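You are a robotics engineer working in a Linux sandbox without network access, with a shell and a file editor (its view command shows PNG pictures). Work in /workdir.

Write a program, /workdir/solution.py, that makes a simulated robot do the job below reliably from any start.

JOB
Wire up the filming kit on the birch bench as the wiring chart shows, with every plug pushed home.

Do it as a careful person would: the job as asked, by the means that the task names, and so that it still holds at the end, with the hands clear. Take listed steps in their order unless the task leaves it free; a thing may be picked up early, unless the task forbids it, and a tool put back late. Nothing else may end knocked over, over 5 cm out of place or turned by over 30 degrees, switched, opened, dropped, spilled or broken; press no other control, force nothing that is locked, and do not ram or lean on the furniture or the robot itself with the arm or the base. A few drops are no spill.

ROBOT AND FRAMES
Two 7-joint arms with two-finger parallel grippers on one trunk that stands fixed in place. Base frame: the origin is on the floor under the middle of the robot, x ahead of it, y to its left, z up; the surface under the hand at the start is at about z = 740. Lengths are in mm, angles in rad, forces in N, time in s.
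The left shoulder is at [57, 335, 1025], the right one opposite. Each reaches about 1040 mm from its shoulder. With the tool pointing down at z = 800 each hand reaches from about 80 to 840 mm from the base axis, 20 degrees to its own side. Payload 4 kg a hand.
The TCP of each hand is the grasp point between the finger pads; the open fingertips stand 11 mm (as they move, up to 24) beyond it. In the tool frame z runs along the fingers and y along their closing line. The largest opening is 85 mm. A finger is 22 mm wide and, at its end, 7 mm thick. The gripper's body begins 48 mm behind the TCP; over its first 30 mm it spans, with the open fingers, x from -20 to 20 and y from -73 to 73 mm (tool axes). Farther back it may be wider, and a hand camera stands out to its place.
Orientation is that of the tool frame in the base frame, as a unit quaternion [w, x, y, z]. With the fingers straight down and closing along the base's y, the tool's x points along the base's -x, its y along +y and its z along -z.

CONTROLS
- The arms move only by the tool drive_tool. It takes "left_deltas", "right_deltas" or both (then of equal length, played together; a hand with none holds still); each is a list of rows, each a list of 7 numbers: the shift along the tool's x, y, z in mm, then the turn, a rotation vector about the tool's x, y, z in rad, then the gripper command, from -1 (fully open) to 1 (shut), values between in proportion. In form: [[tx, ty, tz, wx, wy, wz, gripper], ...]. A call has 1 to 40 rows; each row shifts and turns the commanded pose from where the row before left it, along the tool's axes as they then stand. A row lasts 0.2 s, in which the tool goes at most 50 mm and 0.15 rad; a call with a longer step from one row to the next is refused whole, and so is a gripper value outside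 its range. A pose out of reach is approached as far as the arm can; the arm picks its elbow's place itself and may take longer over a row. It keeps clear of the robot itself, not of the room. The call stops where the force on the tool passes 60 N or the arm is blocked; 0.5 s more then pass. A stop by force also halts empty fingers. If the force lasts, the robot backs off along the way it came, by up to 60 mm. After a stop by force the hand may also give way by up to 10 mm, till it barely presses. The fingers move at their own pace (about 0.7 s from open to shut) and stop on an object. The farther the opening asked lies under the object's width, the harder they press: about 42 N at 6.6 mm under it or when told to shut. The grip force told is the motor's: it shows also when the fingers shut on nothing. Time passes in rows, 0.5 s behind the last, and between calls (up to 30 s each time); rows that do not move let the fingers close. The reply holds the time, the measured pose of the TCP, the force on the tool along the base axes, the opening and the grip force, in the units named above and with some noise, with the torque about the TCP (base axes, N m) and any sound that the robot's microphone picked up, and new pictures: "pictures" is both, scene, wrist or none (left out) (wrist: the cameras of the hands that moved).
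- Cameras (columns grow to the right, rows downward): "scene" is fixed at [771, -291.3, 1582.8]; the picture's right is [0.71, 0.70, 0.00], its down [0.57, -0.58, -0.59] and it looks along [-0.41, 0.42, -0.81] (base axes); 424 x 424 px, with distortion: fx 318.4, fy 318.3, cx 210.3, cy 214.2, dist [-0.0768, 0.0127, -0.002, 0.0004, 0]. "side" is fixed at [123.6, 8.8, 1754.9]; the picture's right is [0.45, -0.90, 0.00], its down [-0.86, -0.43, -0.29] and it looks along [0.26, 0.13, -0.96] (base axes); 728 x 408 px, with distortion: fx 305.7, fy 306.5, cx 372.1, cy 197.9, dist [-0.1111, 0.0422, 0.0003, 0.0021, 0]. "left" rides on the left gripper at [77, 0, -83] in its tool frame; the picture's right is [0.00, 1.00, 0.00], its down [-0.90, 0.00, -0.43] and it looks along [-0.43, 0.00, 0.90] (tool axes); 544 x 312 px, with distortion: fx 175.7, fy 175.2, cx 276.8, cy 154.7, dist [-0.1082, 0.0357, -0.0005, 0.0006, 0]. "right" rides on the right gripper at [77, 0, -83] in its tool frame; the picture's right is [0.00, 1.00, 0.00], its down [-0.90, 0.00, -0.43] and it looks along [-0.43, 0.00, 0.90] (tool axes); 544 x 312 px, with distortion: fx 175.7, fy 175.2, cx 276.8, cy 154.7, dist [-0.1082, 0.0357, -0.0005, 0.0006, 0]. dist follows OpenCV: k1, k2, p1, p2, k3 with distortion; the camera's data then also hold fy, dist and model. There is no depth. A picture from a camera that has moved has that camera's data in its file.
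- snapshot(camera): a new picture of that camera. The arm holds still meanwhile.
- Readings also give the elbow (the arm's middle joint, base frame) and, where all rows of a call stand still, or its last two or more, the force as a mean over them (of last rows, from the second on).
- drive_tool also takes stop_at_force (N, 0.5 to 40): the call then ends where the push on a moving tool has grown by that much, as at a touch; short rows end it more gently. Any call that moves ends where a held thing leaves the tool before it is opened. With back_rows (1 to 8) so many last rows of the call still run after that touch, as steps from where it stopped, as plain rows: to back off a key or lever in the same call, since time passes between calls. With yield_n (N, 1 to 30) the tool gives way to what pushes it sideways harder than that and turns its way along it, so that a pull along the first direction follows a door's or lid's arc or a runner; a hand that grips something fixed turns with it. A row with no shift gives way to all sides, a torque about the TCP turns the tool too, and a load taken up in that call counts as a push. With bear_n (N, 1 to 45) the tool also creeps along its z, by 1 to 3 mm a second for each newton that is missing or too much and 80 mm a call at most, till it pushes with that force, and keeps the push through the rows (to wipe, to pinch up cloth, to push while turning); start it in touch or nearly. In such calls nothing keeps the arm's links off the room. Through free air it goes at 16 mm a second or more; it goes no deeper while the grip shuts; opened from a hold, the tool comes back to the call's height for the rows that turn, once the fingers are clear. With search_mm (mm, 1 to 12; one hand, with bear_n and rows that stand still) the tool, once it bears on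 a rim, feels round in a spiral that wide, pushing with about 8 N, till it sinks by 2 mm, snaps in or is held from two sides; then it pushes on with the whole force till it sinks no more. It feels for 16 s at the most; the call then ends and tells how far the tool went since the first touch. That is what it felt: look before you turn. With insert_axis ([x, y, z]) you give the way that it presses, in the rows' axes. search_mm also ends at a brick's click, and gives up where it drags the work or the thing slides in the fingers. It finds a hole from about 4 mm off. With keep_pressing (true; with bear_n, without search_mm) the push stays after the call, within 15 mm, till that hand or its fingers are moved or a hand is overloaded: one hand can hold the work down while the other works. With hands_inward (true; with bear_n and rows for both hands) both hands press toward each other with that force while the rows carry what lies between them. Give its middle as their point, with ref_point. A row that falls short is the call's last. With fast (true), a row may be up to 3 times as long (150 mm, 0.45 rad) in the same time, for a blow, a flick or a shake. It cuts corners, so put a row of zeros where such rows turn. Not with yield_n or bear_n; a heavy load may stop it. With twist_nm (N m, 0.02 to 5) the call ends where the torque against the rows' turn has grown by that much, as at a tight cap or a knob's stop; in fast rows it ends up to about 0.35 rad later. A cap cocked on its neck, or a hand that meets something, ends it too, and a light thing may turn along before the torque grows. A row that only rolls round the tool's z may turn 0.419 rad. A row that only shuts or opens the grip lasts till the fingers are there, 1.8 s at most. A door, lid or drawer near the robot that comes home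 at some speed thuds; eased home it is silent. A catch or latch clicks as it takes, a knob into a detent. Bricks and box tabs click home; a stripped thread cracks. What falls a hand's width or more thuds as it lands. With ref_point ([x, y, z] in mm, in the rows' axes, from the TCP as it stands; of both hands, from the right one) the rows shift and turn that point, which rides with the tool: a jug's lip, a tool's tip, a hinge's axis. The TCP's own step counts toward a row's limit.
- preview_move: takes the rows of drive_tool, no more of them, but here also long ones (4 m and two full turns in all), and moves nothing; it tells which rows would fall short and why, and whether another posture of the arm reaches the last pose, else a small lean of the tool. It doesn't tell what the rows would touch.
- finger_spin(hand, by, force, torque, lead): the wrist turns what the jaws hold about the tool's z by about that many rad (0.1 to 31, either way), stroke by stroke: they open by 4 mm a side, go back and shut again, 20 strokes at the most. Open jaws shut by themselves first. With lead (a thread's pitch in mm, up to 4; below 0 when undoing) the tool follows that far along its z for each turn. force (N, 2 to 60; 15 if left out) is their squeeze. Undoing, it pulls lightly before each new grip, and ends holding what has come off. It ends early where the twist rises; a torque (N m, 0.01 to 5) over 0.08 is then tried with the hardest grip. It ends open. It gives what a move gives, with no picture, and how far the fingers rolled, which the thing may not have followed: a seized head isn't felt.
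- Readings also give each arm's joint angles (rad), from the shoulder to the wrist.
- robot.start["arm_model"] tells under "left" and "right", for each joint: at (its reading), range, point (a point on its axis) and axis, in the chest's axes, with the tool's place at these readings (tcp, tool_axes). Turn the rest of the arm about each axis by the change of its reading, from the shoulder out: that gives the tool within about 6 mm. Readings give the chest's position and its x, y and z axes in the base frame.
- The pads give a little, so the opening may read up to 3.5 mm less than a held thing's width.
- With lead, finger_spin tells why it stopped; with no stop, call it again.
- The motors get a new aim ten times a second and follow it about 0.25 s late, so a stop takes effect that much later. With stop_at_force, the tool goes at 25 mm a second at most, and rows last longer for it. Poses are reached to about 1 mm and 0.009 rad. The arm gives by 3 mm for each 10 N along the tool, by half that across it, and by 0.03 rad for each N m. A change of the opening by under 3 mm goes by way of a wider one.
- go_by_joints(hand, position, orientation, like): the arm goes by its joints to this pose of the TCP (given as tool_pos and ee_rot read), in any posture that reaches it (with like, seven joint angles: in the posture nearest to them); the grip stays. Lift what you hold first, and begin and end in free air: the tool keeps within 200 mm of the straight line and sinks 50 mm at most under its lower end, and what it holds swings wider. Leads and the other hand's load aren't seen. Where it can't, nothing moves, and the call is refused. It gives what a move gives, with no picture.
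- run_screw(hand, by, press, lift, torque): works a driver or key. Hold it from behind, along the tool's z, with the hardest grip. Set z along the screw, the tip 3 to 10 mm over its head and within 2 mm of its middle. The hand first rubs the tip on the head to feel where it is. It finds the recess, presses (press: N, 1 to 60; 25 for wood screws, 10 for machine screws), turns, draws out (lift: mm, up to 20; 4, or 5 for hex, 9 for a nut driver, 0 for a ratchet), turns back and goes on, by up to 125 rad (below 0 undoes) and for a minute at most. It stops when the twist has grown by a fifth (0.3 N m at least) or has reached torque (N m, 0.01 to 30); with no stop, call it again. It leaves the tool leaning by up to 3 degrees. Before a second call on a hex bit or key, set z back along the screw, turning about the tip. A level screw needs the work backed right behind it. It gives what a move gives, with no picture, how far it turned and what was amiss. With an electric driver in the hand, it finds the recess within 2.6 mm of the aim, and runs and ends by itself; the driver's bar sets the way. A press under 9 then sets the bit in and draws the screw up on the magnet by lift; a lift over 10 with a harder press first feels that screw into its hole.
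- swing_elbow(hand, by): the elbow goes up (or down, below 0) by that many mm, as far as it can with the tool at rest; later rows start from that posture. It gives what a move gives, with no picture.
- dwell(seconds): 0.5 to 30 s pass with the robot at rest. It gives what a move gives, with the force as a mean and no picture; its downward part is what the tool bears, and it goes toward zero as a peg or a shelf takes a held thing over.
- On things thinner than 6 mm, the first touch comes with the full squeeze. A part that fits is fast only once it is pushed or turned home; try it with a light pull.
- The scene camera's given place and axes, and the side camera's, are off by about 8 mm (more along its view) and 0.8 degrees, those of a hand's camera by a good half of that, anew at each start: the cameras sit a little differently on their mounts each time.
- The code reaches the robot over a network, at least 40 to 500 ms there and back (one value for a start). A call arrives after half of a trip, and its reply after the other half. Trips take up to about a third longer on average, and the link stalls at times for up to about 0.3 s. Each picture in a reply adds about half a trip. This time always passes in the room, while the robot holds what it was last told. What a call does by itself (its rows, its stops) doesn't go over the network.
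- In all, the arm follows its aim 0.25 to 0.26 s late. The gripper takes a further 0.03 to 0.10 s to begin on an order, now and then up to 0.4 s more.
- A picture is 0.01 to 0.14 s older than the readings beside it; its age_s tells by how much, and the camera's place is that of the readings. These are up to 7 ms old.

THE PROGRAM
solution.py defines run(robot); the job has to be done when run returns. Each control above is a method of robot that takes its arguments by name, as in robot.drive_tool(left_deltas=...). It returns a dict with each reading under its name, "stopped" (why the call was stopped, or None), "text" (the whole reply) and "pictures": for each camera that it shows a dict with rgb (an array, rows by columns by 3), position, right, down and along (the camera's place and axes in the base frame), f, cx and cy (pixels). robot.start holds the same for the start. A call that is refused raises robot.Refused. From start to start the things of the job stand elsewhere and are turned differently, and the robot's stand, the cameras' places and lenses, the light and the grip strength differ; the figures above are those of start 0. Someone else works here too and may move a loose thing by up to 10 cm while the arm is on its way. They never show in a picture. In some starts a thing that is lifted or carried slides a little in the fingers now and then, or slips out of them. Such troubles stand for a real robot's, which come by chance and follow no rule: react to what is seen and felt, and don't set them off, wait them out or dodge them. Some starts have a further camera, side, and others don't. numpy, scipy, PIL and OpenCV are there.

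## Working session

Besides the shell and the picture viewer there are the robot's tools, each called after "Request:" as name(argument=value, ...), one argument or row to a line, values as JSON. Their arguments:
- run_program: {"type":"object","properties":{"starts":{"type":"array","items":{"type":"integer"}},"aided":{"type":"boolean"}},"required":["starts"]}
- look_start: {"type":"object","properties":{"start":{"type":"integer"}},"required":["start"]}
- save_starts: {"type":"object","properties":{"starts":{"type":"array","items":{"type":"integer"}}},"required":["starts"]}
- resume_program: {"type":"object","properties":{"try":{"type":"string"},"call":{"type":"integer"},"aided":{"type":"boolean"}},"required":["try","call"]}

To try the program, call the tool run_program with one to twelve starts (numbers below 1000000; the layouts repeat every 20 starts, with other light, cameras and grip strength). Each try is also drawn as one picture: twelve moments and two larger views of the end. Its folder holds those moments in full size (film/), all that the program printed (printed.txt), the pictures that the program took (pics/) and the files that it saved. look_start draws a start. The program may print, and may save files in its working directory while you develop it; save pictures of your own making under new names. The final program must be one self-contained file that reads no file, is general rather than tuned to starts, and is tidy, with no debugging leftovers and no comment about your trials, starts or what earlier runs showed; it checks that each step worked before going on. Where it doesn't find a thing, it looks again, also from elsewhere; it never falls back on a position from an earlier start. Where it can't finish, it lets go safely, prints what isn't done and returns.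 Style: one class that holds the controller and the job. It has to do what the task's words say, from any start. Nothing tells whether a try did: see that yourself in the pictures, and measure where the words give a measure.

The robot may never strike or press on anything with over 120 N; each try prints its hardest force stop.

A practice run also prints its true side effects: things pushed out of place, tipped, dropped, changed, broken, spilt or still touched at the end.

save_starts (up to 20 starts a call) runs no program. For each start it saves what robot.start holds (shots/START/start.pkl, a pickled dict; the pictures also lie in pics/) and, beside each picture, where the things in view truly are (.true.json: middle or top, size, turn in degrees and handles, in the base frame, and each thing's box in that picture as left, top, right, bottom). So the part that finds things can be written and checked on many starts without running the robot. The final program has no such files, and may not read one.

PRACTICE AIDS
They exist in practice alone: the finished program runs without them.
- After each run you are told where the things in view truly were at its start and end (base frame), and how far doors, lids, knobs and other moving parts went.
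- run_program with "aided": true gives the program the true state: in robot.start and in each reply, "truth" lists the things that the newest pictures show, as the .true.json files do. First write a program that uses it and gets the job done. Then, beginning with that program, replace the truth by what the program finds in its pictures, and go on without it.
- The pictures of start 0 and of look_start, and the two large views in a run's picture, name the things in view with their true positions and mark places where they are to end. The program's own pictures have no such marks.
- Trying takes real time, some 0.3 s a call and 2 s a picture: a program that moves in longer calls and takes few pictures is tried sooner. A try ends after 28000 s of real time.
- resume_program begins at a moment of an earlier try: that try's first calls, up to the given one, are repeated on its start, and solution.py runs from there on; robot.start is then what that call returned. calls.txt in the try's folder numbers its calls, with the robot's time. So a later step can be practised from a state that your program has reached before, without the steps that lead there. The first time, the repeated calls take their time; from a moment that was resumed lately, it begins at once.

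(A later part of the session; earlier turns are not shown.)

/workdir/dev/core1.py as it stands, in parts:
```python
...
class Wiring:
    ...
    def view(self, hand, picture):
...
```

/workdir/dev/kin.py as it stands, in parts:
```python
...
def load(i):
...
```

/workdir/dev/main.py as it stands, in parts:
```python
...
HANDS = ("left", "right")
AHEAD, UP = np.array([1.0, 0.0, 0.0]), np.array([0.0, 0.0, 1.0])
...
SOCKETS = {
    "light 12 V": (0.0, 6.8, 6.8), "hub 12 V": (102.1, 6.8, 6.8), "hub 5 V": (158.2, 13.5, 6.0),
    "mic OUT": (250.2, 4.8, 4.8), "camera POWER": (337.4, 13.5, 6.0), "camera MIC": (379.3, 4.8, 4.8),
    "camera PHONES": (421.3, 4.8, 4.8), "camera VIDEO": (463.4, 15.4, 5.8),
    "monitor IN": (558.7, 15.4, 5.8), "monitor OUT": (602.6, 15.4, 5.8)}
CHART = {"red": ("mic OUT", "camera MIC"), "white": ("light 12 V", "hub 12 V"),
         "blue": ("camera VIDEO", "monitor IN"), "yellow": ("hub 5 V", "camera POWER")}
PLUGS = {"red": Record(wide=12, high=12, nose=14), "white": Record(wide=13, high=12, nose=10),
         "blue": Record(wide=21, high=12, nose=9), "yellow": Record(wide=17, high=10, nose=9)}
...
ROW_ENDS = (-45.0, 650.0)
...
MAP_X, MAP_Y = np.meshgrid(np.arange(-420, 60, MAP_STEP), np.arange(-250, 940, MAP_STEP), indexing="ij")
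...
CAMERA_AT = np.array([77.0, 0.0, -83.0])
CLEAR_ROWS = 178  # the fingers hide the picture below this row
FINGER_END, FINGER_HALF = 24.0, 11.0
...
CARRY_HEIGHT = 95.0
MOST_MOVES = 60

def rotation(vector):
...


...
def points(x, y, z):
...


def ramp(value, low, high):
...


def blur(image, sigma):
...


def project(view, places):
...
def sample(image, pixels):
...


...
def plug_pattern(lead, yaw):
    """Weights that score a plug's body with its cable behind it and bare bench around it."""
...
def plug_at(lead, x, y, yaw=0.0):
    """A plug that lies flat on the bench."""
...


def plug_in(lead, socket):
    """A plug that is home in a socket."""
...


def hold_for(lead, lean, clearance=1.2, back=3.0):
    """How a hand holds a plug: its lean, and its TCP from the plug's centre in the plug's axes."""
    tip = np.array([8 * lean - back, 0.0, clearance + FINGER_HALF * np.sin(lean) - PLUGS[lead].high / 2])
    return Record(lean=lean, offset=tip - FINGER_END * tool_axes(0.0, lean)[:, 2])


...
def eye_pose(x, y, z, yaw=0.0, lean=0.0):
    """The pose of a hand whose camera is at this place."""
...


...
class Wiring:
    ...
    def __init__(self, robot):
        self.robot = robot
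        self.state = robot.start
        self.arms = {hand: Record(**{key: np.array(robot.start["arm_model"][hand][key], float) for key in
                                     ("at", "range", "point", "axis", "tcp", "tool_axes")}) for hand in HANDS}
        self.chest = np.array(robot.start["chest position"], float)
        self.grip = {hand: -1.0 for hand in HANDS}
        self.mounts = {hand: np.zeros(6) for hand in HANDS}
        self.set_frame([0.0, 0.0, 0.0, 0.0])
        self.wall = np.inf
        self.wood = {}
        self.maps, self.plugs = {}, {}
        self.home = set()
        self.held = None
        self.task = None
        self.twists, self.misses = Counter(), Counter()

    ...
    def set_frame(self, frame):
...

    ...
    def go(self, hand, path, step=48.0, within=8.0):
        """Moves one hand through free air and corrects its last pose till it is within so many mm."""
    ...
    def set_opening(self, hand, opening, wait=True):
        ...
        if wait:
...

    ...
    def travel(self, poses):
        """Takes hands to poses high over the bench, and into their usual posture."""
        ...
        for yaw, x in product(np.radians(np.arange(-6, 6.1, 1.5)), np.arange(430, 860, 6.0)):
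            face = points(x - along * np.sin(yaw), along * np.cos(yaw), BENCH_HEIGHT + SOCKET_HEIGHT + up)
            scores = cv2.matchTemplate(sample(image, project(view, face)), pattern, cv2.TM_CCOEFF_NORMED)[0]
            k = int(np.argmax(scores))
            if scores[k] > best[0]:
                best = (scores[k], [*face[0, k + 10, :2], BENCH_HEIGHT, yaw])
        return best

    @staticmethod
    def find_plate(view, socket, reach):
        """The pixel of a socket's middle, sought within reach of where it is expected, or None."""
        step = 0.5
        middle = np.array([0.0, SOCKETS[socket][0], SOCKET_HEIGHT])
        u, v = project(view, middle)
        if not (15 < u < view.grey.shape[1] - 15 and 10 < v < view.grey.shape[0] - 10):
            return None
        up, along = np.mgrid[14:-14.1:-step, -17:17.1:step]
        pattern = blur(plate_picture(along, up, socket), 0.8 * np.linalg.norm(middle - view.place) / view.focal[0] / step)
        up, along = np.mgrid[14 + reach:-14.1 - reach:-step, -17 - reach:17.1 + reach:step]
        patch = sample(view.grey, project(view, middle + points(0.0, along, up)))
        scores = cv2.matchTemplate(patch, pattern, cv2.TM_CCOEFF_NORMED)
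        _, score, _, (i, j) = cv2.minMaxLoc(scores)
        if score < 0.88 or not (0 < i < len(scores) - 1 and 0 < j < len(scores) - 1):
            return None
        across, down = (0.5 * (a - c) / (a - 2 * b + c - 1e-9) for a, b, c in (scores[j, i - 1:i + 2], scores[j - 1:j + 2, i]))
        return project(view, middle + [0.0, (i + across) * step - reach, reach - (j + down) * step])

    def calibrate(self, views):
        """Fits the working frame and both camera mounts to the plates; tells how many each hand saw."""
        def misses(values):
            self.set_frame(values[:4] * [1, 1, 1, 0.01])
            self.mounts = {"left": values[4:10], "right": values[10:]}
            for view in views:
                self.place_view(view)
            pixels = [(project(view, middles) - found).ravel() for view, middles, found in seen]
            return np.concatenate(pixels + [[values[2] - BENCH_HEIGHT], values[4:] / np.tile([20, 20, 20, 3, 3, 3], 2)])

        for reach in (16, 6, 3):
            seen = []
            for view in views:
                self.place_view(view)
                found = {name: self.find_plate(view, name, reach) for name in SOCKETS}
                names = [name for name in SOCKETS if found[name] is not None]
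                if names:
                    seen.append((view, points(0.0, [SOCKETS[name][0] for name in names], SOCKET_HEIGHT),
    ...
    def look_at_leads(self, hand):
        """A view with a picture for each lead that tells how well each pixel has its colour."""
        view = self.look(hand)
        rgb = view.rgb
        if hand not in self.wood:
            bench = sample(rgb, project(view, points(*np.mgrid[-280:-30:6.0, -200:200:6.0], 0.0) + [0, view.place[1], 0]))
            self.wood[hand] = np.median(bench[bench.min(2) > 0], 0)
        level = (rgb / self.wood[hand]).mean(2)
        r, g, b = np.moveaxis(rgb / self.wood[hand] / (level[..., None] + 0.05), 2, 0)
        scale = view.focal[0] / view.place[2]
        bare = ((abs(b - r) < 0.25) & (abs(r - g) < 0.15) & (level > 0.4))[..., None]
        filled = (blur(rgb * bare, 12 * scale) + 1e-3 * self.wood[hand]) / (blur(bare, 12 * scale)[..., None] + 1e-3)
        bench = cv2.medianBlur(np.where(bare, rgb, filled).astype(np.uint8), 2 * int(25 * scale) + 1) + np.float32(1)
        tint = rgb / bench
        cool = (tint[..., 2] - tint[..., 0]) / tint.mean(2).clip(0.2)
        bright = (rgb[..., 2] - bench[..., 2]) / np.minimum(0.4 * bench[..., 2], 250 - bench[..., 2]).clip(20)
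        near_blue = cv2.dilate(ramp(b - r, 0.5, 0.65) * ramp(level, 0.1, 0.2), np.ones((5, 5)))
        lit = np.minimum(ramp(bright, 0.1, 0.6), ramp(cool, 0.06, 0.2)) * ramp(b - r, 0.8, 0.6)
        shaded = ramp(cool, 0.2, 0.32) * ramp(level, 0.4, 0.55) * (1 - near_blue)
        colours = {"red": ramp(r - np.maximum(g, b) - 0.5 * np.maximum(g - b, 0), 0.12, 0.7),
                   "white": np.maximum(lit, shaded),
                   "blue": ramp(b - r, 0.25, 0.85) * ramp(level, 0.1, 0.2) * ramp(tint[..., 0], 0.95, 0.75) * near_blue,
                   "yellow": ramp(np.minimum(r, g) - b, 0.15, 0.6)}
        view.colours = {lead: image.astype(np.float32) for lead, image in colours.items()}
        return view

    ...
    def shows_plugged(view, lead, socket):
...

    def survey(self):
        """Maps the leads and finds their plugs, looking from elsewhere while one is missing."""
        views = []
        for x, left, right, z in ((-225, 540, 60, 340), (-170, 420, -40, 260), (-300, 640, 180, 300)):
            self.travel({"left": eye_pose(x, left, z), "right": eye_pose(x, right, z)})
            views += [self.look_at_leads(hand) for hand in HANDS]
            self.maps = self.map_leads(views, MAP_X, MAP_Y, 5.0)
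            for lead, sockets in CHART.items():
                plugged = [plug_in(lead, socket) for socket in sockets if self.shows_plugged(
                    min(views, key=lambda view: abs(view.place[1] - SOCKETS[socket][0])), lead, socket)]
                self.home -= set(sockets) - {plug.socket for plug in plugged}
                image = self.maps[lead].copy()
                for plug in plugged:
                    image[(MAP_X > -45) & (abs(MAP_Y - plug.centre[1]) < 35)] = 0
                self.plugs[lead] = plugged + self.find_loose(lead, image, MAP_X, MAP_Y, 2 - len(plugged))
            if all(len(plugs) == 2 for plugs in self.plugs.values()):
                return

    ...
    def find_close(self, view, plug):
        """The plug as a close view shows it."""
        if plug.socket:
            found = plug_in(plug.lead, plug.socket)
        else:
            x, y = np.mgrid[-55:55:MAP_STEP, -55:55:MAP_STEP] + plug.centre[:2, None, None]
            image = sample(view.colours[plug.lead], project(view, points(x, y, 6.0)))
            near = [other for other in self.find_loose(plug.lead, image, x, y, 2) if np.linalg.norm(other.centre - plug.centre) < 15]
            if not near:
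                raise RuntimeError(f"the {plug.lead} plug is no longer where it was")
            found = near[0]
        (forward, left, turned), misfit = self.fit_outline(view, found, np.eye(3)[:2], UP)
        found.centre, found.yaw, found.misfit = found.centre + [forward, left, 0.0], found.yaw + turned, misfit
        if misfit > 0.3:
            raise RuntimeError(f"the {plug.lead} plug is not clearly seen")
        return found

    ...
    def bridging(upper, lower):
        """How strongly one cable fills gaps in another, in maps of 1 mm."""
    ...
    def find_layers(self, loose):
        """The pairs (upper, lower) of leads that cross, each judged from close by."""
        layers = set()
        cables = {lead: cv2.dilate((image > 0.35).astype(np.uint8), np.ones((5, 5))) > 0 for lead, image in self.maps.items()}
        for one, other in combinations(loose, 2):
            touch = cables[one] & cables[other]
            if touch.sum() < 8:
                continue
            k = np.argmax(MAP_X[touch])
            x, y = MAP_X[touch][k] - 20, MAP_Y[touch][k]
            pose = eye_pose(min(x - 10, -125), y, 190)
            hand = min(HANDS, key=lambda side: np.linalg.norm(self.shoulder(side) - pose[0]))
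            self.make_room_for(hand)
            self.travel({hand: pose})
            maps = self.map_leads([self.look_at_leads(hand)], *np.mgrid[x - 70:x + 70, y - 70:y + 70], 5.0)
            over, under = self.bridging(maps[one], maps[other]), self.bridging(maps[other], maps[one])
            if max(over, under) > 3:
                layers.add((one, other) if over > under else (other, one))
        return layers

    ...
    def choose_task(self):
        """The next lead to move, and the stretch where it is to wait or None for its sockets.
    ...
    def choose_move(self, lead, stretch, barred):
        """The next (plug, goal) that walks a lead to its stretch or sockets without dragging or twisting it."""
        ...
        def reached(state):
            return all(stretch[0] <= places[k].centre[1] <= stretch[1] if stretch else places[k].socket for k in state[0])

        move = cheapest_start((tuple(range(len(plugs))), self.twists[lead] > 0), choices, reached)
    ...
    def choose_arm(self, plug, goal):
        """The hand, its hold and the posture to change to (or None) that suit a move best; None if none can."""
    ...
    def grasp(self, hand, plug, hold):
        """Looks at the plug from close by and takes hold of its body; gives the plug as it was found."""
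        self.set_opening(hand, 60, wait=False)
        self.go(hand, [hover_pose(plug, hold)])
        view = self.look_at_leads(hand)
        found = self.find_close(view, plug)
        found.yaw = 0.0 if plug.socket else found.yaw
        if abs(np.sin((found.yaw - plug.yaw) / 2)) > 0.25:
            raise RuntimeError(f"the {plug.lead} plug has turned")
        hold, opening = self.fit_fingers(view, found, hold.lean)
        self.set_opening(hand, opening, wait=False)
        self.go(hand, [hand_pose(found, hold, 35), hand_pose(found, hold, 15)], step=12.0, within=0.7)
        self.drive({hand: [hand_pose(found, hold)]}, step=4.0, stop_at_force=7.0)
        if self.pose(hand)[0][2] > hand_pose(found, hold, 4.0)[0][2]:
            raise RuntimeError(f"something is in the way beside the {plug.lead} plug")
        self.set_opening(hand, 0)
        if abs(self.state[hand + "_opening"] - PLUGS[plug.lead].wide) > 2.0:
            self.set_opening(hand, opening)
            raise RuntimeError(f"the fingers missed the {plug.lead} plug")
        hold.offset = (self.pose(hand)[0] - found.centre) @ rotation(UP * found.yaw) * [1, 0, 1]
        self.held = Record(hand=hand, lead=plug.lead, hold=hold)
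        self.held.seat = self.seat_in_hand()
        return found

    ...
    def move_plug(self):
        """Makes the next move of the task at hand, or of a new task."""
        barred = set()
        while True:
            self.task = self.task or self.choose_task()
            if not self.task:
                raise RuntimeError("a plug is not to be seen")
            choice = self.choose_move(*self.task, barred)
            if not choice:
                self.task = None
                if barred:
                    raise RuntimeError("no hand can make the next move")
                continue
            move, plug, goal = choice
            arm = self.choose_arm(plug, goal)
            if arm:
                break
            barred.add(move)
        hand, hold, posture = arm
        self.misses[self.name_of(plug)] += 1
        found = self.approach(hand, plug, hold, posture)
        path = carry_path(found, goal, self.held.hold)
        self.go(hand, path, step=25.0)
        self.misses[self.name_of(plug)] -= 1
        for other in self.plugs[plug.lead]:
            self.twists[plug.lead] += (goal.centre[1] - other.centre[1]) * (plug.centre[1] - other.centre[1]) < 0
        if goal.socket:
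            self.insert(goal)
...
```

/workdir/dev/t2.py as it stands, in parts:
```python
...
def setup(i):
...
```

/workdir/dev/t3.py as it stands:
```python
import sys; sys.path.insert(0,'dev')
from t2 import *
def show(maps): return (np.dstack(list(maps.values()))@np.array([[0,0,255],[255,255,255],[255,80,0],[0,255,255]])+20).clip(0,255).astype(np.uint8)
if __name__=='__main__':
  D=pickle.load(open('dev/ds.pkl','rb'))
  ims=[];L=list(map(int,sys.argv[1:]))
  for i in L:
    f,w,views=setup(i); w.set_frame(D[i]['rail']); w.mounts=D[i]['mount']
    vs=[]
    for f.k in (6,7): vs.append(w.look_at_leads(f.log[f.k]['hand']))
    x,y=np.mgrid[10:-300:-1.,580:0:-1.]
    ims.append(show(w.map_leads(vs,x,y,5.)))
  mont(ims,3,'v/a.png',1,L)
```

View /workdir/v/a.png

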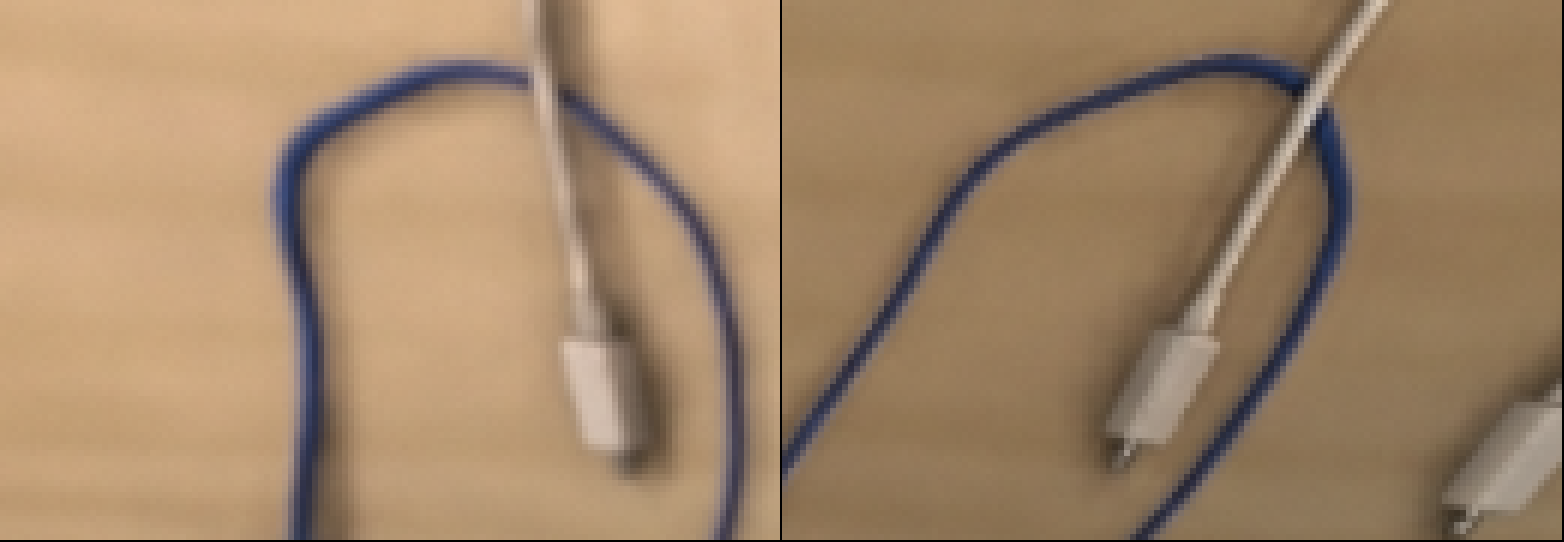

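```bash
cd /workdir; python - <<'EOF'
s=open('dev/main.py').read()
a=s.index("        near_blue = cv2.dilate"); b=s.index("        view.colours = {lead")
s=s[:a]+'''        lit = np.minimum(ramp(bright, 0.1, 0.6), ramp(cool, 0.06, 0.2)) * ramp(tint[..., 0], 0.85, 0.97)
        shaded = ramp(cool, 0.18, 0.3) * ramp(level, 0.4, 0.55) * ramp(b - r, 0.75, 0.6)
        shaded = cv2.morphologyEx(shaded, cv2.MORPH_OPEN, np.ones((2 * int(3.5 * scale) + 3,) * 2))
        white = np.maximum(lit, shaded)
        colours = {"red": ramp(r - np.maximum(g, b) - 0.5 * np.maximum(g - b, 0), 0.12, 0.7), "white": white,
                   "blue": ramp(b - r, 0.3, 0.85) * ramp(level, 0.1, 0.2) * ramp(tint[..., 0], 0.95, 0.75) * (1 - white),
                   "yellow": ramp(np.minimum(r, g) - b, 0.15, 0.6)}
'''+s[b:]
a=s.index("    @staticmethod\n    def map_leads"); b=s.index("    @staticmethod\n    def shows_plugged")
s=s[:a]+'''    @staticmethod
    def map_leads(view, x, y):
        """The leads' colours on a grid of the bench, and how well the view shows each place of it."""
        pixels = project(view, points(x, y, 5.0))
        clear = np.zeros_like(view.grey)
        clear[1:CLEAR_ROWS, 1:-1] = 1
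        shown = sample(clear, pixels) * ((x < -2) | (y < ROW_ENDS[0]) | (y > ROW_ENDS[1]))
        nearness = shown / np.linalg.norm(points(x, y, 0.0) - view.place, axis=-1)
        return {lead: sample(view.colours[lead], pixels) * shown for lead in CHART}, nearness

    @staticmethod
    def find_loose(lead, image, x, y):
        """What looks like plugs of a lead in a map of its colour, the clearest first."""
        yaws = np.radians(np.arange(-180, 180, 10))
        rows, columns = np.nonzero(cv2.blur(image, (7, 7)) > 0.45)
        if not len(rows):
            return []
        part = np.s_[max(rows.min() - 25, 0):rows.max() + 26, max(columns.min() - 25, 0):columns.max() + 26]
        x, y = x[part], y[part]
        scores = np.array([cv2.filter2D(image[part], -1, plug_pattern(lead, yaw), borderType=cv2.BORDER_CONSTANT) for yaw in yaws])
        found = []
        while len(found) < 5 and scores.max() > 0.55:
            k, i, j = np.unravel_index(np.argmax(scores), scores.shape)
            found.append(plug_at(lead, x[i, j], y[i, j], yaws[k]))
            found[-1].score = scores.max()
            scores[:, covers(found[-1], points(x, y, 0.0))] = 0
        return found

'''+s[b:]
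a=s.index("    def survey(self):"); b=s.index("    @staticmethod\n    def fit_outline")
s=s[:a]+'''    def read_views(self, views):
        """Maps the leads, each place from its nearest view, and lists the plugs of each."""
        maps, nearness = zip(*(self.map_leads(view, MAP_X, MAP_Y) for view in views))
        nearest = np.max(nearness, 0)
        for lead, sockets in CHART.items():
            self.maps[lead] = np.max([each[lead] * (near >= nearest) for each, near in zip(maps, nearness)], 0)
            plugs = [plug_in(lead, socket) for socket in sockets if self.shows_plugged(
                min(views, key=lambda view: abs(view.place[1] - SOCKETS[socket][0])), lead, socket)]
            self.home -= set(sockets) - {plug.socket for plug in plugs}
            free = np.all([(MAP_X < -45) | (abs(MAP_Y - plug.centre[1]) > 35) for plug in plugs], 0)
            loose = [plug for each, near in zip(maps, nearness) if len(plugs) < 2
                     for plug in self.find_loose(lead, each[lead] * (free & (near > 0.85 * nearest)), MAP_X, MAP_Y)]
            for plug in sorted(loose, key=lambda plug: -plug.score):
                if len(plugs) < 2 and not any(covers(other, plug.centre) for other in plugs if not other.socket):
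                    plugs.append(plug)
            self.plugs[lead] = plugs

    def survey(self):
        """Looks over the bench with both hands, and again from elsewhere while a plug is missing."""
        views = []
        for x, left, right, z in ((-215, 490, 100, 340), (-160, 340, -50, 260), (-290, 640, 220, 300)):
            self.travel({"left": eye_pose(x, left, z), "right": eye_pose(x, right, z)})
            views += [self.look_at_leads(hand) for hand in HANDS]
            self.read_views(views)
            if all(len(plugs) == 2 for plugs in self.plugs.values()):
                return

'''+s[b:]
s=s.replace('''def hold_for(''','''def covers(plug, places):
    """Whether places lie so near to a plug that no other plug of its lead can be there."""
    along, across, _ = np.moveaxis((places - plug.centre) @ rotation(UP * plug.yaw), -1, 0)
    return (along > -42) & (along < 26) & (abs(across) < PLUGS[plug.lead].wide / 2 + 6)


def hold_for(''')
s=s.replace("self.find_loose(plug.lead, image, x, y, 2)","self.find_loose(plug.lead, image, x, y)")
s=s.replace("maps = self.map_leads([self.look_at_leads(hand)], *np.mgrid[x - 70:x + 70, y - 70:y + 70], 5.0)","maps, _ = self.map_leads(self.look_at_leads(hand), *np.mgrid[x - 70:x + 70, y - 70:y + 70])")
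open('dev/main.py','w').write(s)
s=open('dev/t2.py').read()
a=s.index("if __name__")
s=s[:a]+'''if __name__=='__main__':
  D=pickle.load(open('dev/ds.pkl','rb'))
  for i in map(int,sys.argv[1:]):
    f,w,views=setup(i); w.set_frame(D[i]['rail']); w.mounts=D[i]['mount']
    vs=[]
    t=time.time()
    for f.k in (6,7): vs.append(w.look_at_leads(f.log[f.k]['hand']))
    w.read_views(vs); t=time.time()-t
    third={l:max([0]+[p.score for v in vs for p in w.find_loose(l,w.map_leads(v,MAP_X,MAP_Y)[0][l],MAP_X,MAP_Y) if not any(covers(q,p.centre) for q in w.plugs[l])]) for l in CHART}
    print(i,round(t,1),[[round(float(p.score),2) for p in ps] for ps in w.plugs.values()],[round(float(v),2) for v in third.values()],{a+'>'+b:(round(w.bridging(*[cv2.resize(w.maps[c],None,fx=1.5,fy=1.5) for c in (a,b)]),1)) for a in CHART for b in CHART if a!=b and ((cv2.dilate(w.maps[a],np.ones((7,7)))>.4)&(w.maps[b]>.4)).any()})
'''
open('dev/t2.py','w').write(s)
s=open('dev/t3.py').read()
s=s.replace("x,y=np.mgrid[10:-300:-1.,580:0:-1.]","w.read_views(vs)").replace("show(w.map_leads(vs,x,y,5.))","cv2.resize(show(w.maps)[300:80:-1,600:160:-1].copy(),None,fx=1.3,fy=1.3)")
open('dev/t3.py','w').write(s)
EOF
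python dev/t2.py $(seq 1 10) > /tmp/o1 & python dev/t2.py $(seq 11 20) > /tmp/o2; wait; cat /tmp/o1 /tmp/o2;python dev/t3.py 20 7 12 17 5 6 8 4 13
```

```text
1 0.9 [[0.94, 0.83], [0.97, 0.6], [0.97, 0.93], [0.91, 0.88]] [0.0, 0.63, 0.0, 0.0] {'red>white': 0.0, 'white>red': 0.0}
2 1.0 [[0.95, 0.92], [0.93, 0.91], [0.96, 0.95], [0.93, 0.91]] [0.0, 0.6, 0.0, 0.0] {'white>blue': 0.0, 'blue>white': 0.0}
3 1.1 [[0.94, 0.77], [0.97, 0.97], [0.95, 0.93], [0.9, 0.89]] [0.0, 0.8, 0.0, 0.0] {'red>white': 0.0, 'white>red': 0.0, 'white>blue': 0.0, 'blue>white': 14.5}
4 1.0 [[0.93, 0.9], [0.95, 0.85], [0.94, 0.81], [0.93, 0.88]] [0.69, 0.56, 0.0, 0.0] {'red>white': 0.0, 'white>red': 0.0, 'white>blue': 6.4, 'blue>white': 0.0}
5 1.0 [[0.93, 0.9], [0.97, 0.95], [0.95, 0.93], [0.9, 0.88]] [0.0, 0.0, 0.0, 0.0] {'white>blue': 0.0, 'blue>white': 0.3}
6 0.9 [[0.91, 0.9], [0.97, 0.9], [0.95, 0.76], [0.95, 0.9]] [0.0, 0.58, 0.0, 0.0] {'white>blue': 0.0, 'blue>white': 0.0}
7 0.9 [[0.94, 0.82], [0.98, 0.97], [0.97, 0.95], [0.95, 0.92]] [0.0, 0.6, 0.0, 0.0] {'white>blue': 0.3, 'blue>white': 0.0}
8 0.9 [[0.92, 0.88], [0.97, 0.89], [0.96, 0.96], [0.94, 0.92]] [0.0, 0.62, 0.0, 0.0] {'white>blue': 0.2, 'blue>white': 0.0}
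9 1.1 [[0.94, 0.85], [0.97, 0.9], [0.94, 0.93], [0.94, 0.92]] [0.0, 0.57, 0.0, 0.0] {'white>blue': 0.0, 'blue>white': 0.0, 'blue>yellow': 3.3, 'yellow>blue': 0.0}
10 1.1 [[0.96, 0.95], [0.94, 0.87], [0.96, 0.96], [0.95, 0.94]] [0.0, 0.0, 0.0, 0.0] {'white>blue': 0.0, 'blue>white': 0.0}
11 1.2 [[0.95, 0.93], [0.97, 0.96], [0.98, 0.97], [0.95, 0.93]] [0.59, 0.0, 0.0, 0.0] {'white>blue': 8.9, 'blue>white': 0.0}
12 0.9 [[0.97, 0.96], [0.97, 0.96], [0.98, 0.97], [0.94, 0.93]] [0.0, 0.0, 0.0, 0.0] {'red>white': 0.0, 'white>red': 0.0, 'white>blue': 2.7, 'blue>white': 0.0}
13 0.8 [[0.93, 0.81], [0.96, 0.93], [0.96, 0.94], [0.91, 0.89]] [0.0, 0.0, 0.0, 0.0] {'red>white': 0.0, 'white>red': 0.0}
14 0.9 [[0.95, 0.94], [0.96, 0.89], [0.96, 0.96], [0.91, 0.9]] [0.0, 0.0, 0.0, 0.0] {'blue>yellow': 3.9, 'yellow>blue': 0.0}
15 1.0 [[0.93, 0.92], [0.92, 0.85], [0.98, 0.97], [0.93, 0.92]] [0.0, 0.0, 0.0, 0.0] {'white>blue': 0.0, 'blue>white': 9.1}
16 1.0 [[0.96, 0.96], [0.96, 0.96], [0.98, 0.97], [0.94, 0.93]] [0.0, 0.0, 0.0, 0.0] {'white>blue': 1.9, 'blue>white': 0.0}
17 0.9 [[0.96, 0.91], [0.96, 0.95], [0.96, 0.95], [0.93, 0.9]] [0.67, 0.59, 0.0, 0.0] {'red>white': 0.0, 'white>red': 0.0, 'white>blue': 0.0, 'blue>white': 0.8}
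18 0.9 [[0.92, 0.92], [0.98, 0.95], [0.95, 0.93], [0.92]] [0.0, 0.0, 0.0, 0.0] {'white>blue': 7.5, 'blue>white': 0.0}
19 1.0 [[0.91, 0.85], [0.94, 0.94], [0.95, 0.94], [0.89, 0.89]] [0.69, 0.64, 0.0, 0.0] {'white>blue': 0.0, 'blue>white': 0.0}
20 1.0 [[0.92, 0.57], [0.96, 0.94], [0.96, 0.96], [0.93, 0.92]] [0.61, 0.0, 0.0, 0.0] {'white>blue': 20.2, 'blue>white': 5.1}
```

View /workdir/v/a.png

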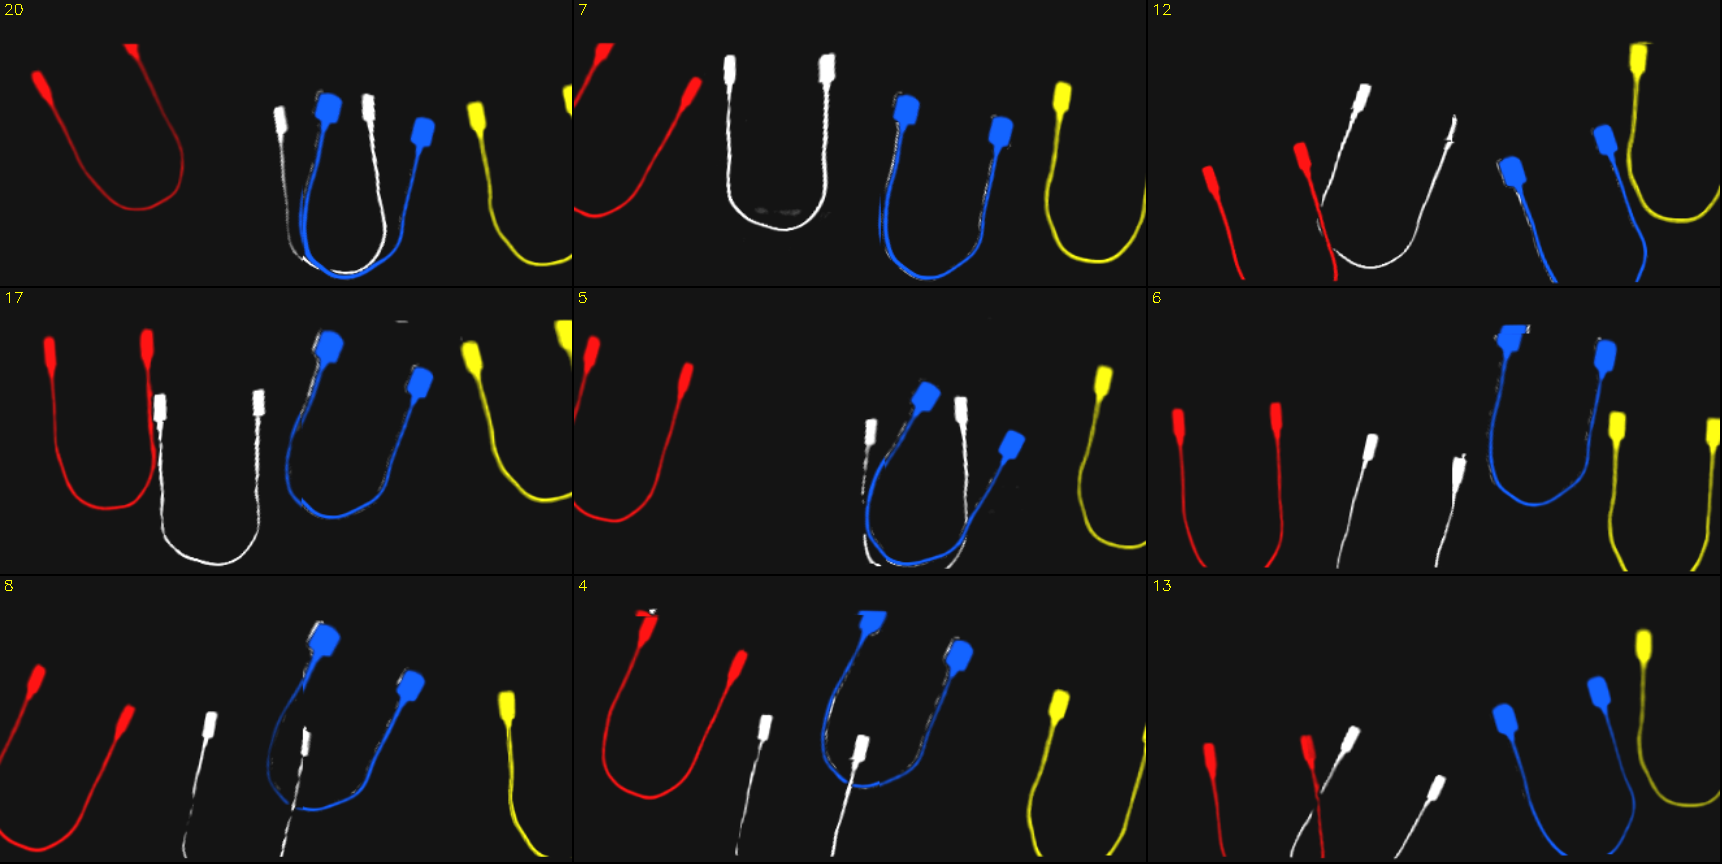

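```bash
cd /workdir; python - <<'EOF'
s=open('dev/main.py').read()
s=s.replace('''        clear = np.zeros_like(view.grey)
        clear[1:CLEAR_ROWS, 1:-1] = 1
        shown = sample(clear, pixels) * ((x < -2) | (y < ROW_ENDS[0]) | (y > ROW_ENDS[1]))
''','''        aside, below = abs(pixels[..., 0] - view.centre[0]), pixels[..., 1] - FINGER_ROW
        clear = (below < 0) | (aside < 35) | (aside > 95 + 1.4 * below)
        shown = sample(np.ones_like(view.grey), pixels) * (clear & ((x < -2) | (y < ROW_ENDS[0]) | (y > ROW_ENDS[1])))
''')
s=s.replace("CLEAR_ROWS = 178  # the fingers hide the picture below this row","FINGER_ROW = 178  # the open fingers show in a hand camera's picture below this row")
s=s.replace('''        views = []
        for x, left, right, z in ((-215''','''        views, self.close_views = self.close_views, []
        for hand in HANDS:
            self.set_opening(hand, 86, wait=False)
        for x, left, right, z in ((-215''')
s=s.replace("        self.home = set()\n","        self.close_views = []\n        self.home = set()\n")
s=s.replace('''        view = self.look_at_leads(hand)
        found = self.find_close(view, plug)
''','''        view = self.look_at_leads(hand)
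        found = self.find_close(view, plug)
''')
s=s.replace('''            if not near:
                raise RuntimeError(f"the {plug.lead} plug is no longer where it was")
''','''            if not near:
                self.close_views = [view]
                raise RuntimeError(f"the {plug.lead} plug is not where it was seen")
''')
s=s.replace("self.set_opening(hand, 60, wait=False)\n        self.go(hand, [hover_pose","self.go(hand, [hover_pose")
a=s.index("        cables = {lead: cv2.dilate"); b=s.index("            hand = min(HANDS, key=lambda side")
s=s[:a]+'''        cables = {lead: cv2.dilate(cv2.medianBlur(image, 3), np.ones((7, 7))) > 0.4 for lead, image in self.maps.items()}
        for one, other in combinations(loose, 2):
            touch = cables[one] & cables[other]
            if touch.sum() < 12:
                continue
            x, y = np.median(MAP_X[touch]), np.median(MAP_Y[touch])
            pose = eye_pose(min(x - 25, -125), y, 190)
'''+s[b:]
s=s.replace("*np.mgrid[x - 70:x + 70, y - 70:y + 70])","*np.mgrid[x - 90:x + 90, y - 110:y + 110])\n            maps = {lead: cv2.medianBlur(image, 3) for lead, image in maps.items()}")
a=s.index("        barred = set()\n"); b=s.index("        hand, hold, posture = arm\n")
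s=s[:a]+'''        if not self.task or self.task_done(*self.task):
            self.task = self.choose_task()
        if not self.task:
            raise RuntimeError("a plug is not to be seen")
        barred, arm = set(), None
        while not arm:
            choice = self.choose_move(*self.task, barred) if len(barred) < 25 else None
            if not choice:
                raise RuntimeError(f"no hand can move the {self.task[0]} lead on")
            move, plug, goal = choice
            barred.add(move)
            arm = self.choose_arm(plug, goal)
'''+s[b:]
s=s.replace('''            return all(stretch[0] <= places[k].centre[1] <= stretch[1] if stretch else places[k].socket for k in state[0])
''','''            return all(has_arrived(places[k], stretch) for k in state[0])
''')
s=s.replace("if not self.task or self.task_done(*self.task):","if not self.task or all(has_arrived(plug, self.task[1]) for plug in self.plugs[self.task[0]]):")
s=s.replace('''def hold_for(''','''def has_arrived(plug, stretch):
    """Whether a plug lies in the stretch of the bench or, with no stretch, sits in a socket."""
    return stretch[0] <= plug.centre[1] <= stretch[1] if stretch else bool(plug.socket)


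def hold_for(''')
s=s.replace("        self.held = None\n        for hand in HANDS:\n            place","        self.held = self.task = None\n        for hand in HANDS:\n            place")
s=s.replace("MOST_MOVES = 60","MOST_MOVES = 26")
open('dev/main.py','w').write(s)
EOF
cat dev/main.py dev/tail.py > solution.py
```

```text
(no output)
```

Request:
run_program(
  starts=[40,26,27,29],
)

```text
start 40: the program ran to its end; ended at 606 s after 297 calls; force stops 21, the hardest at 75 N; side effects: none; picture: runs/011_start40/film.png
truly, at the start (base frame, mm): red lead middle [372.0, 325.0, 743.0]; red plug middle [449.0, 428.0, 746.0], turned -62.0 degrees; red plug middle [501.0, 329.0, 746.0], turned -62.0 degrees; white lead middle [300.0, 89.0, 743.0]; white plug middle [406.0, 157.0, 746.0], turned -82.0 degrees; white plug middle [420.0, 47.0, 746.0], turned -87.0 degrees; blue lead middle [296.0, 69.0, 744.0]; blue plug middle [420.0, 95.0, 746.0], turned -104.0 degrees; blue plug middle [392.0, -13.0, 746.0], turned -104.0 degrees; yellow lead middle [310.0, -149.0, 742.0]; yellow plug middle [412.0, -75.0, 745.0], turned -80.0 degrees; yellow plug middle [431.0, -185.0, 745.0], turned -80.0 degrees; wiring chart middle [787.0, 158.0, 978.0], turned -89.0 degrees
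truly, at the end (base frame, mm): red lead middle [402.0, 180.0, 756.0]; red plug middle [502.0, 75.0, 770.0], turned -90.0 degrees; red plug middle [505.0, 313.0, 746.0], turned 133.0 degrees; white lead middle [344.0, -197.0, 746.0]; white plug middle [437.0, -248.0, 747.0], turned -134.0 degrees; white plug middle [425.0, -289.0, 746.0], turned -118.0 degrees; blue lead middle [323.0, -89.0, 746.0]; blue plug middle [396.0, 10.0, 746.0], turned 159.0 degrees; blue plug middle [398.0, -55.0, 746.0], turned 90.0 degrees; yellow lead middle [310.0, -149.0, 742.0]; yellow plug middle [412.0, -75.0, 745.0], turned -80.0 degrees; yellow plug middle [432.0, -185.0, 745.0], turned -80.0 degrees; wiring chart middle [787.0, 158.0, 978.0], turned -89.0 degrees
nd): the force on the tool passed its limit at 72 N (the readings are from after the stop); the commanded pose is now the measured one.
Setback: the left hand was stopped: stopped in row 4 (left hand): the force on the tool passed its limit at 71 N (the readings are from after the stop); the commanded pose is now the measured one.
Setback: the left hand was stopped: stopped in row 4 (left hand): the force on the tool passed its limit at 68 N (the readings are from after the stop); the commanded pose is now the measured one.
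Setback: the left hand was stopped: stopped in row 5 (left hand): the force on the tool passed its limit at 67 N (the readings are from after the stop); the commanded pose is now the measured one.
Setback: the left hand was stopped: stopped in row 4 (left hand): the force on the tool passed its limit at 70 N (the readings are from after the stop); the commanded pose is now the measured one.
Setback: the left hand was stopped: stopped in row 4 (left hand): the force on the tool passed its limit at 68 N (the readings are from after the stop); the commanded pose is now the measured one.
Setback: the left hand was stopped: stopped in row 4 (left hand): the force on the tool passed its limit at 65 N (the readings are from after the stop); the commanded pose is now the measured one.
Setback: the left hand was stopped: stopped in row 4 (left hand): the force on the tool passed its limit at 75 N (the readings are from after the stop); the commanded pose is now the measured one.
Setback: the left hand was stopped: stopped in row 4 (left hand): the force on the tool passed its limit at 70 N (the readings are from after the stop); the commanded pose is now the measured one.
Setback: the left hand was stopped: stopped in row 4 (left hand): the force on the tool passed its limit at 64 N (the readings are from after the stop); the commanded pose is now the measured one.
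Setback: the left hand was stopped: stopped in row 4 (left hand): the force on the tool passed its limit at 65 N (the readings are from after the stop); the commanded pose is now the measured one.
Setback: the left hand was stopped: stopped in row 4 (left hand): the force on the tool passed its limit at 74 N (the readings are from after the stop); the commanded pose is now the measured one.
Setback: the left hand was stopped: stopped in row 5 (left hand): the force on the tool passed its limit at 66 N (the readings are from after the stop); the commanded pose is now the measured one.

start 26: the program ran to its end; ended at 757 s after 446 calls; force stops 0; side effects: none; picture: runs/011_start26/film.png
truly, at the start (base frame, mm): red lead middle [480.0, 226.0, 743.0]; red plug middle [592.0, 290.0, 746.0], turned -86.0 degrees; red plug middle [600.0, 178.0, 746.0], turned -86.0 degrees; white lead middle [438.0, 46.0, 743.0]; white plug middle [562.0, 73.0, 746.0], turned -104.0 degrees; white plug middle [535.0, -36.0, 746.0], turned -104.0 degrees; blue lead middle [567.0, -124.0, 743.0]; blue plug middle [689.0, -93.0, 746.0], turned -102.0 degrees; blue plug middle [666.0, -202.0, 746.0], turned -102.0 degrees; yellow lead middle [470.0, -265.0, 742.0]; yellow plug middle [587.0, -216.0, 745.0], turned -93.0 degrees; yellow plug middle [580.0, -328.0, 745.0], turned -93.0 degrees
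truly, at the end (base frame, mm): red lead middle [588.0, -12.0, 755.0]; red plug middle [702.0, 54.0, 770.0], turned -90.0 degrees; red plug middle [702.0, -75.0, 770.0], turned -90.0 degrees; white lead middle [587.0, -271.0, 755.0]; white plug middle [700.0, -223.0, 770.0], turned -90.0 degrees; white plug middle [700.0, -325.0, 770.0], turned -90.0 degrees; blue lead middle [603.0, 204.0, 756.0]; blue plug middle [699.0, 138.0, 771.0], turned -90.0 degrees; blue plug middle [699.0, 233.0, 770.0], turned -90.0 degrees; yellow lead middle [601.0, -81.0, 769.0]; yellow plug middle [700.0, -167.0, 770.0], turned -90.0 degrees; yellow plug middle [700.0, 13.0, 770.0], turned -90.0 degrees; wiring chart middle [994.0, 6.0, 978.0], turned -91.0 degrees
Setback: the blue plug has slid in the fingers.
Setback: the red plug has slid in the fingers.
Setback: the white plug has slid in the fingers.
Setback: the white plug has slid in the fingers.
Setback: the white plug has slid in the fingers.
All four leads are plugged in as the chart shows.

start 27: the program ran to its end; ended at 836 s after 481 calls; force stops 2, the hardest at 68 N; side effects: none; picture: runs/011_start27/film.png
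truly, at the start (base frame, mm): red lead middle [417.0, 393.0, 743.0]; red plug middle [545.0, 387.0, 746.0], turned -118.0 degrees; red plug middle [492.0, 288.0, 746.0], turned -118.0 degrees; white lead middle [400.0, 189.0, 743.0]; white plug middle [513.0, 247.0, 746.0], turned -89.0 degrees; white plug middle [515.0, 135.0, 746.0], turned -89.0 degrees; blue lead middle [345.0, 12.0, 743.0]; blue plug middle [468.0, 41.0, 746.0], turned -103.0 degrees; blue plug middle [443.0, -68.0, 746.0], turned -103.0 degrees; yellow lead middle [363.0, -177.0, 742.0]; yellow plug middle [483.0, -137.0, 745.0], turned -98.0 degrees; yellow plug middle [468.0, -248.0, 745.0], turned -98.0 degrees; wiring chart middle [832.0, 101.0, 978.0], turned -91.0 degrees
truly, at the end (base frame, mm): red lead middle [401.0, 335.0, 743.0]; red plug middle [543.0, 383.0, 746.0], turned -94.0 degrees; red plug middle [484.0, 254.0, 746.0], turned -92.0 degrees; white lead middle [437.0, -176.0, 760.0]; white plug middle [549.0, -225.0, 771.0], turned 90.0 degrees; white plug middle [549.0, -123.0, 771.0], turned 90.0 degrees; blue lead middle [345.0, 11.0, 743.0]; blue plug middle [468.0, 41.0, 746.0], turned -103.0 degrees; blue plug middle [443.0, -69.0, 746.0], turned -100.0 degrees; yellow lead middle [368.0, -321.0, 742.0]; yellow plug middle [480.0, -295.0, 745.0], turned -99.0 degrees; yellow plug middle [482.0, -371.0, 745.0], turned -97.0 degrees; wiring chart middle [832.0, 101.0, 978.0], turned -91.0 degrees
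Setback: the white plug has slid in the fingers.
Setback: the white plug has slid in the fingers.
Setback: the white plug has slid in the fingers.
Setback: the white plug has slid in the fingers.
Setback: the white plug has slid in the fingers.
Setback: the white plug has slid in the fingers.
Setback: the left hand was stopped: stopped in row 4 (left hand): the force on the tool passed its limit at 64 N (the readings are from after the stop); the commanded pose is now the measured one.
Setback: the left hand was stopped: stopped in row 4 (left hand): the force on the tool passed its limit at 68 N (the readings are from after the stop); the commanded pose is now the measured one.

start 29: the program ran to its end; ended at 1001 s after 438 calls; force stops 0; side effects: none; picture: runs/011_start29/film.png
truly, at the start (base frame, mm): red lead middle [365.0, 257.0, 743.0]; red plug middle [494.0, 254.0, 746.0], turned -117.0 degrees; red plug middle [443.0, 154.0, 746.0], turned -117.0 degrees; white lead middle [406.0, 61.0, 743.0]; white plug middle [532.0, 66.0, 746.0], turned -114.0 degrees; white plug middle [488.0, -36.0, 746.0], turned -114.0 degrees; blue lead middle [429.0, -138.0, 744.0]; blue plug middle [541.0, -78.0, 746.0], turned -88.0 degrees; blue plug middle [545.0, -190.0, 746.0], turned -88.0 degrees; yellow lead middle [336.0, -173.0, 742.0]; yellow plug middle [458.0, -138.0, 745.0], turned -100.0 degrees; yellow plug middle [438.0, -248.0, 745.0], turned -100.0 degrees
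truly, at the end (base frame, mm): red lead middle [488.0, -6.0, 765.0]; red plug middle [602.0, -75.0, 770.0], turned -90.0 degrees; red plug middle [602.0, 54.0, 770.0], turned 90.0 degrees; white lead middle [487.0, -272.0, 756.0]; white plug middle [600.0, -223.0, 770.0], turned -90.0 degrees; white plug middle [600.0, -325.0, 771.0], turned -90.0 degrees; blue lead middle [487.0, 179.0, 767.0]; blue plug middle [599.0, 138.0, 768.0], turned 90.0 degrees; blue plug middle [599.0, 233.0, 771.0], turned -89.0 degrees; yellow lead middle [512.0, -82.0, 760.0]; yellow plug middle [599.0, -167.0, 770.0], turned -91.0 degrees; yellow plug middle [599.0, 12.0, 771.0], turned -89.0 degrees; wiring chart middle [886.0, 35.0, 978.0], turned -92.0 degrees
Setback: the white plug has slid in the fingers.
Setback: the white plug has slid in the fingers.
All four leads are plugged in as the chart shows.
```

```bash
cd /workdir; cut -c1-230 runs/011_start40/log.txt | head -60
```

```text
[1 17s]     go_by_joints {'hand': 'left'} []
[2 21s]     go_by_joints {'hand': 'right'} []
[5 23s] calibrate (10 7) [516.09, -176.34, 739.99, -0.01][-0.42, 2.55, -1.39, -0.15, 0.33, 0.32][0.41, 0.07, -1.09, 0.0, 0.41, 0.33]
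[14 38s] calibrate (25 21) [515.59, -175.91, 739.96, -0.0][-1.28, -0.85, -3.17, -0.64, 0.76, -0.05][0.39, 0.61, -2.6, 0.16, 0.53, -0.13]
[17 43s] survey None <red -67.5,603.5 30d score=0.96> <red -16.5,503.0 30d score=0.94> <white -93.0,222.5 0d score=0.97> <white -108.0,333.5 10d score=0.96> <blue -93.0,267.5 -20d score=0.96> <blue -120.0,162.5 -10d score=0.93> <y
[20 52s] bridging 5.55 
[20 52s] bridging 3.76 
[20 52s] find_layers {('white', 'blue')} 
[20 52s] choose_task (white (-180 -55)) 
[20 52s] choose_move ((0 8) <white -93.0,222.5 0d score=0.97> <white -85.0,55.0 0d>) 
[20 52s] choose_arm (left {lean=0.00 offset=[-3.0, 0.0, 19.2]} None) 
[22 58s] find_close <white -95.2,222.4 3d score=0.98 misfit=0.11> 
[22 58s] fit_fingers ({lean=0.00 offset=[-3.0, 0.0, 19.2]} 27.00) 
[29 68s] seat_in_hand [-9.96, 0.92] 
[29 68s] grasp <white -95.2,222.4 3d score=0.98 misfit=0.11> open 13.2 F [1.0, -0.5, 0.4] {lean=0.00 offset=[-1.59, 0.0, 18.64]}
[36 83s] survey None <red -67.5,603.5 30d score=0.96> <red -16.5,503.0 30d score=0.93> <white -114.0,341.0 50d score=0.95> <white -82.5,53.0 -20d score=0.93> <blue -93.0,266.0 -10d score=0.97> <blue -120.0,162.5 -10d score=0.92> <
[36 83s] choose_move ((0 8) <white -114.0,341.0 50d score=0.95> <white -60.0,155.0 0d>) 
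[36 83s] choose_arm (left {lean=0.00 offset=[-3.0, 0.0, 19.2]} None) 
[39 93s] find_close <white -114.9,336.2 44d score=0.93 misfit=0.11> 
[39 93s] fit_fingers ({lean=0.00 offset=[-3.0, 0.0, 19.2]} 27.00) 
[46 103s] seat_in_hand [-6.38, 0.79] 
[46 103s] grasp <white -114.9,336.2 44d score=0.93 misfit=0.11> open 12.9 F [0.6, 0.1, -0.2] {lean=0.00 offset=[-1.52, 0.0, 19.04]}
[52 120s]     go_by_joints {'hand': 'left'} []
[55 123s] survey None <red -67.5,603.5 30d score=0.96> <red -16.5,503.0 30d score=0.93> <white -55.5,156.5 -10d score=0.95> <white -82.5,57.5 -20d score=0.94> <blue -126.0,134.0 -30d score=0.94> <blue -99.0,221.0 40d score=0.92> <
[55 123s] choose_move ((1 4) <white -82.5,57.5 -20d score=0.94> <white -85.0,-120.0 0d>) 
[55 123s] choose_arm (right {lean=0.00 offset=[-3.0, 0.0, 19.2]} [0.25, 0.23, -0.42, 1.7, 0.1, 1.23, 2.1]) 
[57 133s]     go_by_joints {'hand': 'right'} []
[59 135s] find_close <white -82.9,57.3 -23d score=0.96 misfit=0.11> 
[59 135s] fit_fingers ({lean=0.00 offset=[-3.0, 0.0, 19.2]} 27.00) 
[66 145s] seat_in_hand [-9.83, 0.94] 
[66 145s] grasp <white -82.9,57.3 -23d score=0.96 misfit=0.11> open 13.0 F [0.6, -0.6, 0.0] {lean=0.00 offset=[-2.22, -0.0, 19.64]}
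[72 162s]     go_by_joints {'hand': 'right'} []
[75 164s] survey None <red -67.5,603.5 30d score=0.96> <red -16.5,503.0 30d score=0.93> <white -79.5,-127.0 -30d score=0.92> <white -54.0,147.5 30d score=0.92> <blue -118.5,189.5 70d score=0.94> <blue -117.0,120.5 0d score=0.87> <
[75 164s] choose_move ((1 4) <white -54.0,147.5 30d score=0.92> <white -85.0,-70.0 0d>) 
[75 164s] choose_arm (left {lean=0.00 offset=[-3.0, 0.0, 19.2]} None) 
[78 174s] find_close <white -55.7,148.2 33d score=0.95 misfit=0.11> 
[78 174s] fit_fingers ({lean=0.00 offset=[-3.0, 0.0, 19.2]} 27.00) 
[85 184s] seat_in_hand [-7.08, 0.81] 
[85 184s] grasp <white -55.7,148.2 33d score=0.95 misfit=0.11> open 12.7 F [-0.6, -0.5, 0.3] {lean=0.00 offset=[-2.52, -0.0, 18.84]}
[92 199s] survey None <red -67.5,603.5 30d score=0.95> <red -16.5,503.0 30d score=0.94> <white -87.0,-118.0 -30d score=0.94> <white -75.0,-76.0 -40d score=0.92> <blue -114.0,120.5 0d score=0.96> <blue -118.5,188.0 70d score=0.95> 
[95 205s] bridging 15.38 
[95 205s] bridging 10.66 
[97 207s] bridging 13.17 
[97 207s] bridging 0.29 
[99 210s] bridging 12.71 
[99 210s] bridging 0.00 
[99 210s] find_layers {('white', 'yellow'), ('blue', 'yellow'), ('white', 'blue')} 
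[99 210s] choose_task (red None) 
[99 210s] choose_move ((1 28) <red -16.5,503.0 30d score=0.94> <red -15.0,379.3 0d camera MIC>) 
[99 210s] choose_arm (left {lean=0.00 offset=[-3.0, 0.0, 19.2]} None) 
[102 219s] find_close <red -16.4,503.0 28d score=0.99 misfit=0.07> 
[102 219s] fit_fingers ({lean=0.00 offset=[-9.0, 0.0, 19.2]} 26.00) 
[103 222s]     drive_tool {} ['stops so far: 1, the hardest at 70 N', 'stopped in row 4 (left hand): the force on the tool passed its limit at 70 N (the readings are from after the stop); the commanded pose is now the measured one
[103 222s] SETBACK the left hand was stopped: stopped in row 4 (left hand): the force on the tool passed its limit at 70 N (the readings are from after the stop); the commanded pose is now the measured one
[104 223s]     drive_tool {} ['stops so far: 1, the hardest at 70 N']
[105 227s]     drive_tool {} ['stops so far: 1, the hardest at 70 N']
[107 227s] survey None <red -67.5,603.5 30d score=0.96> <red -16.5,503.0 30d score=0.93> <white -87.0,-118.0 -30d score=0.95> <white -75.0,-76.0 -40d score=0.90> <blue -114.0,120.5 0d score=0.97> <blue -118.5,188.0 70d score=0.94>
[108 231s]     drive_tool {} ['stops so far: 1, the hardest at 70 N']
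[109 233s]     drive_tool {} ['stops so far: 1, the hardest at 70 N']
[110 233s] bridging 17.03 
```

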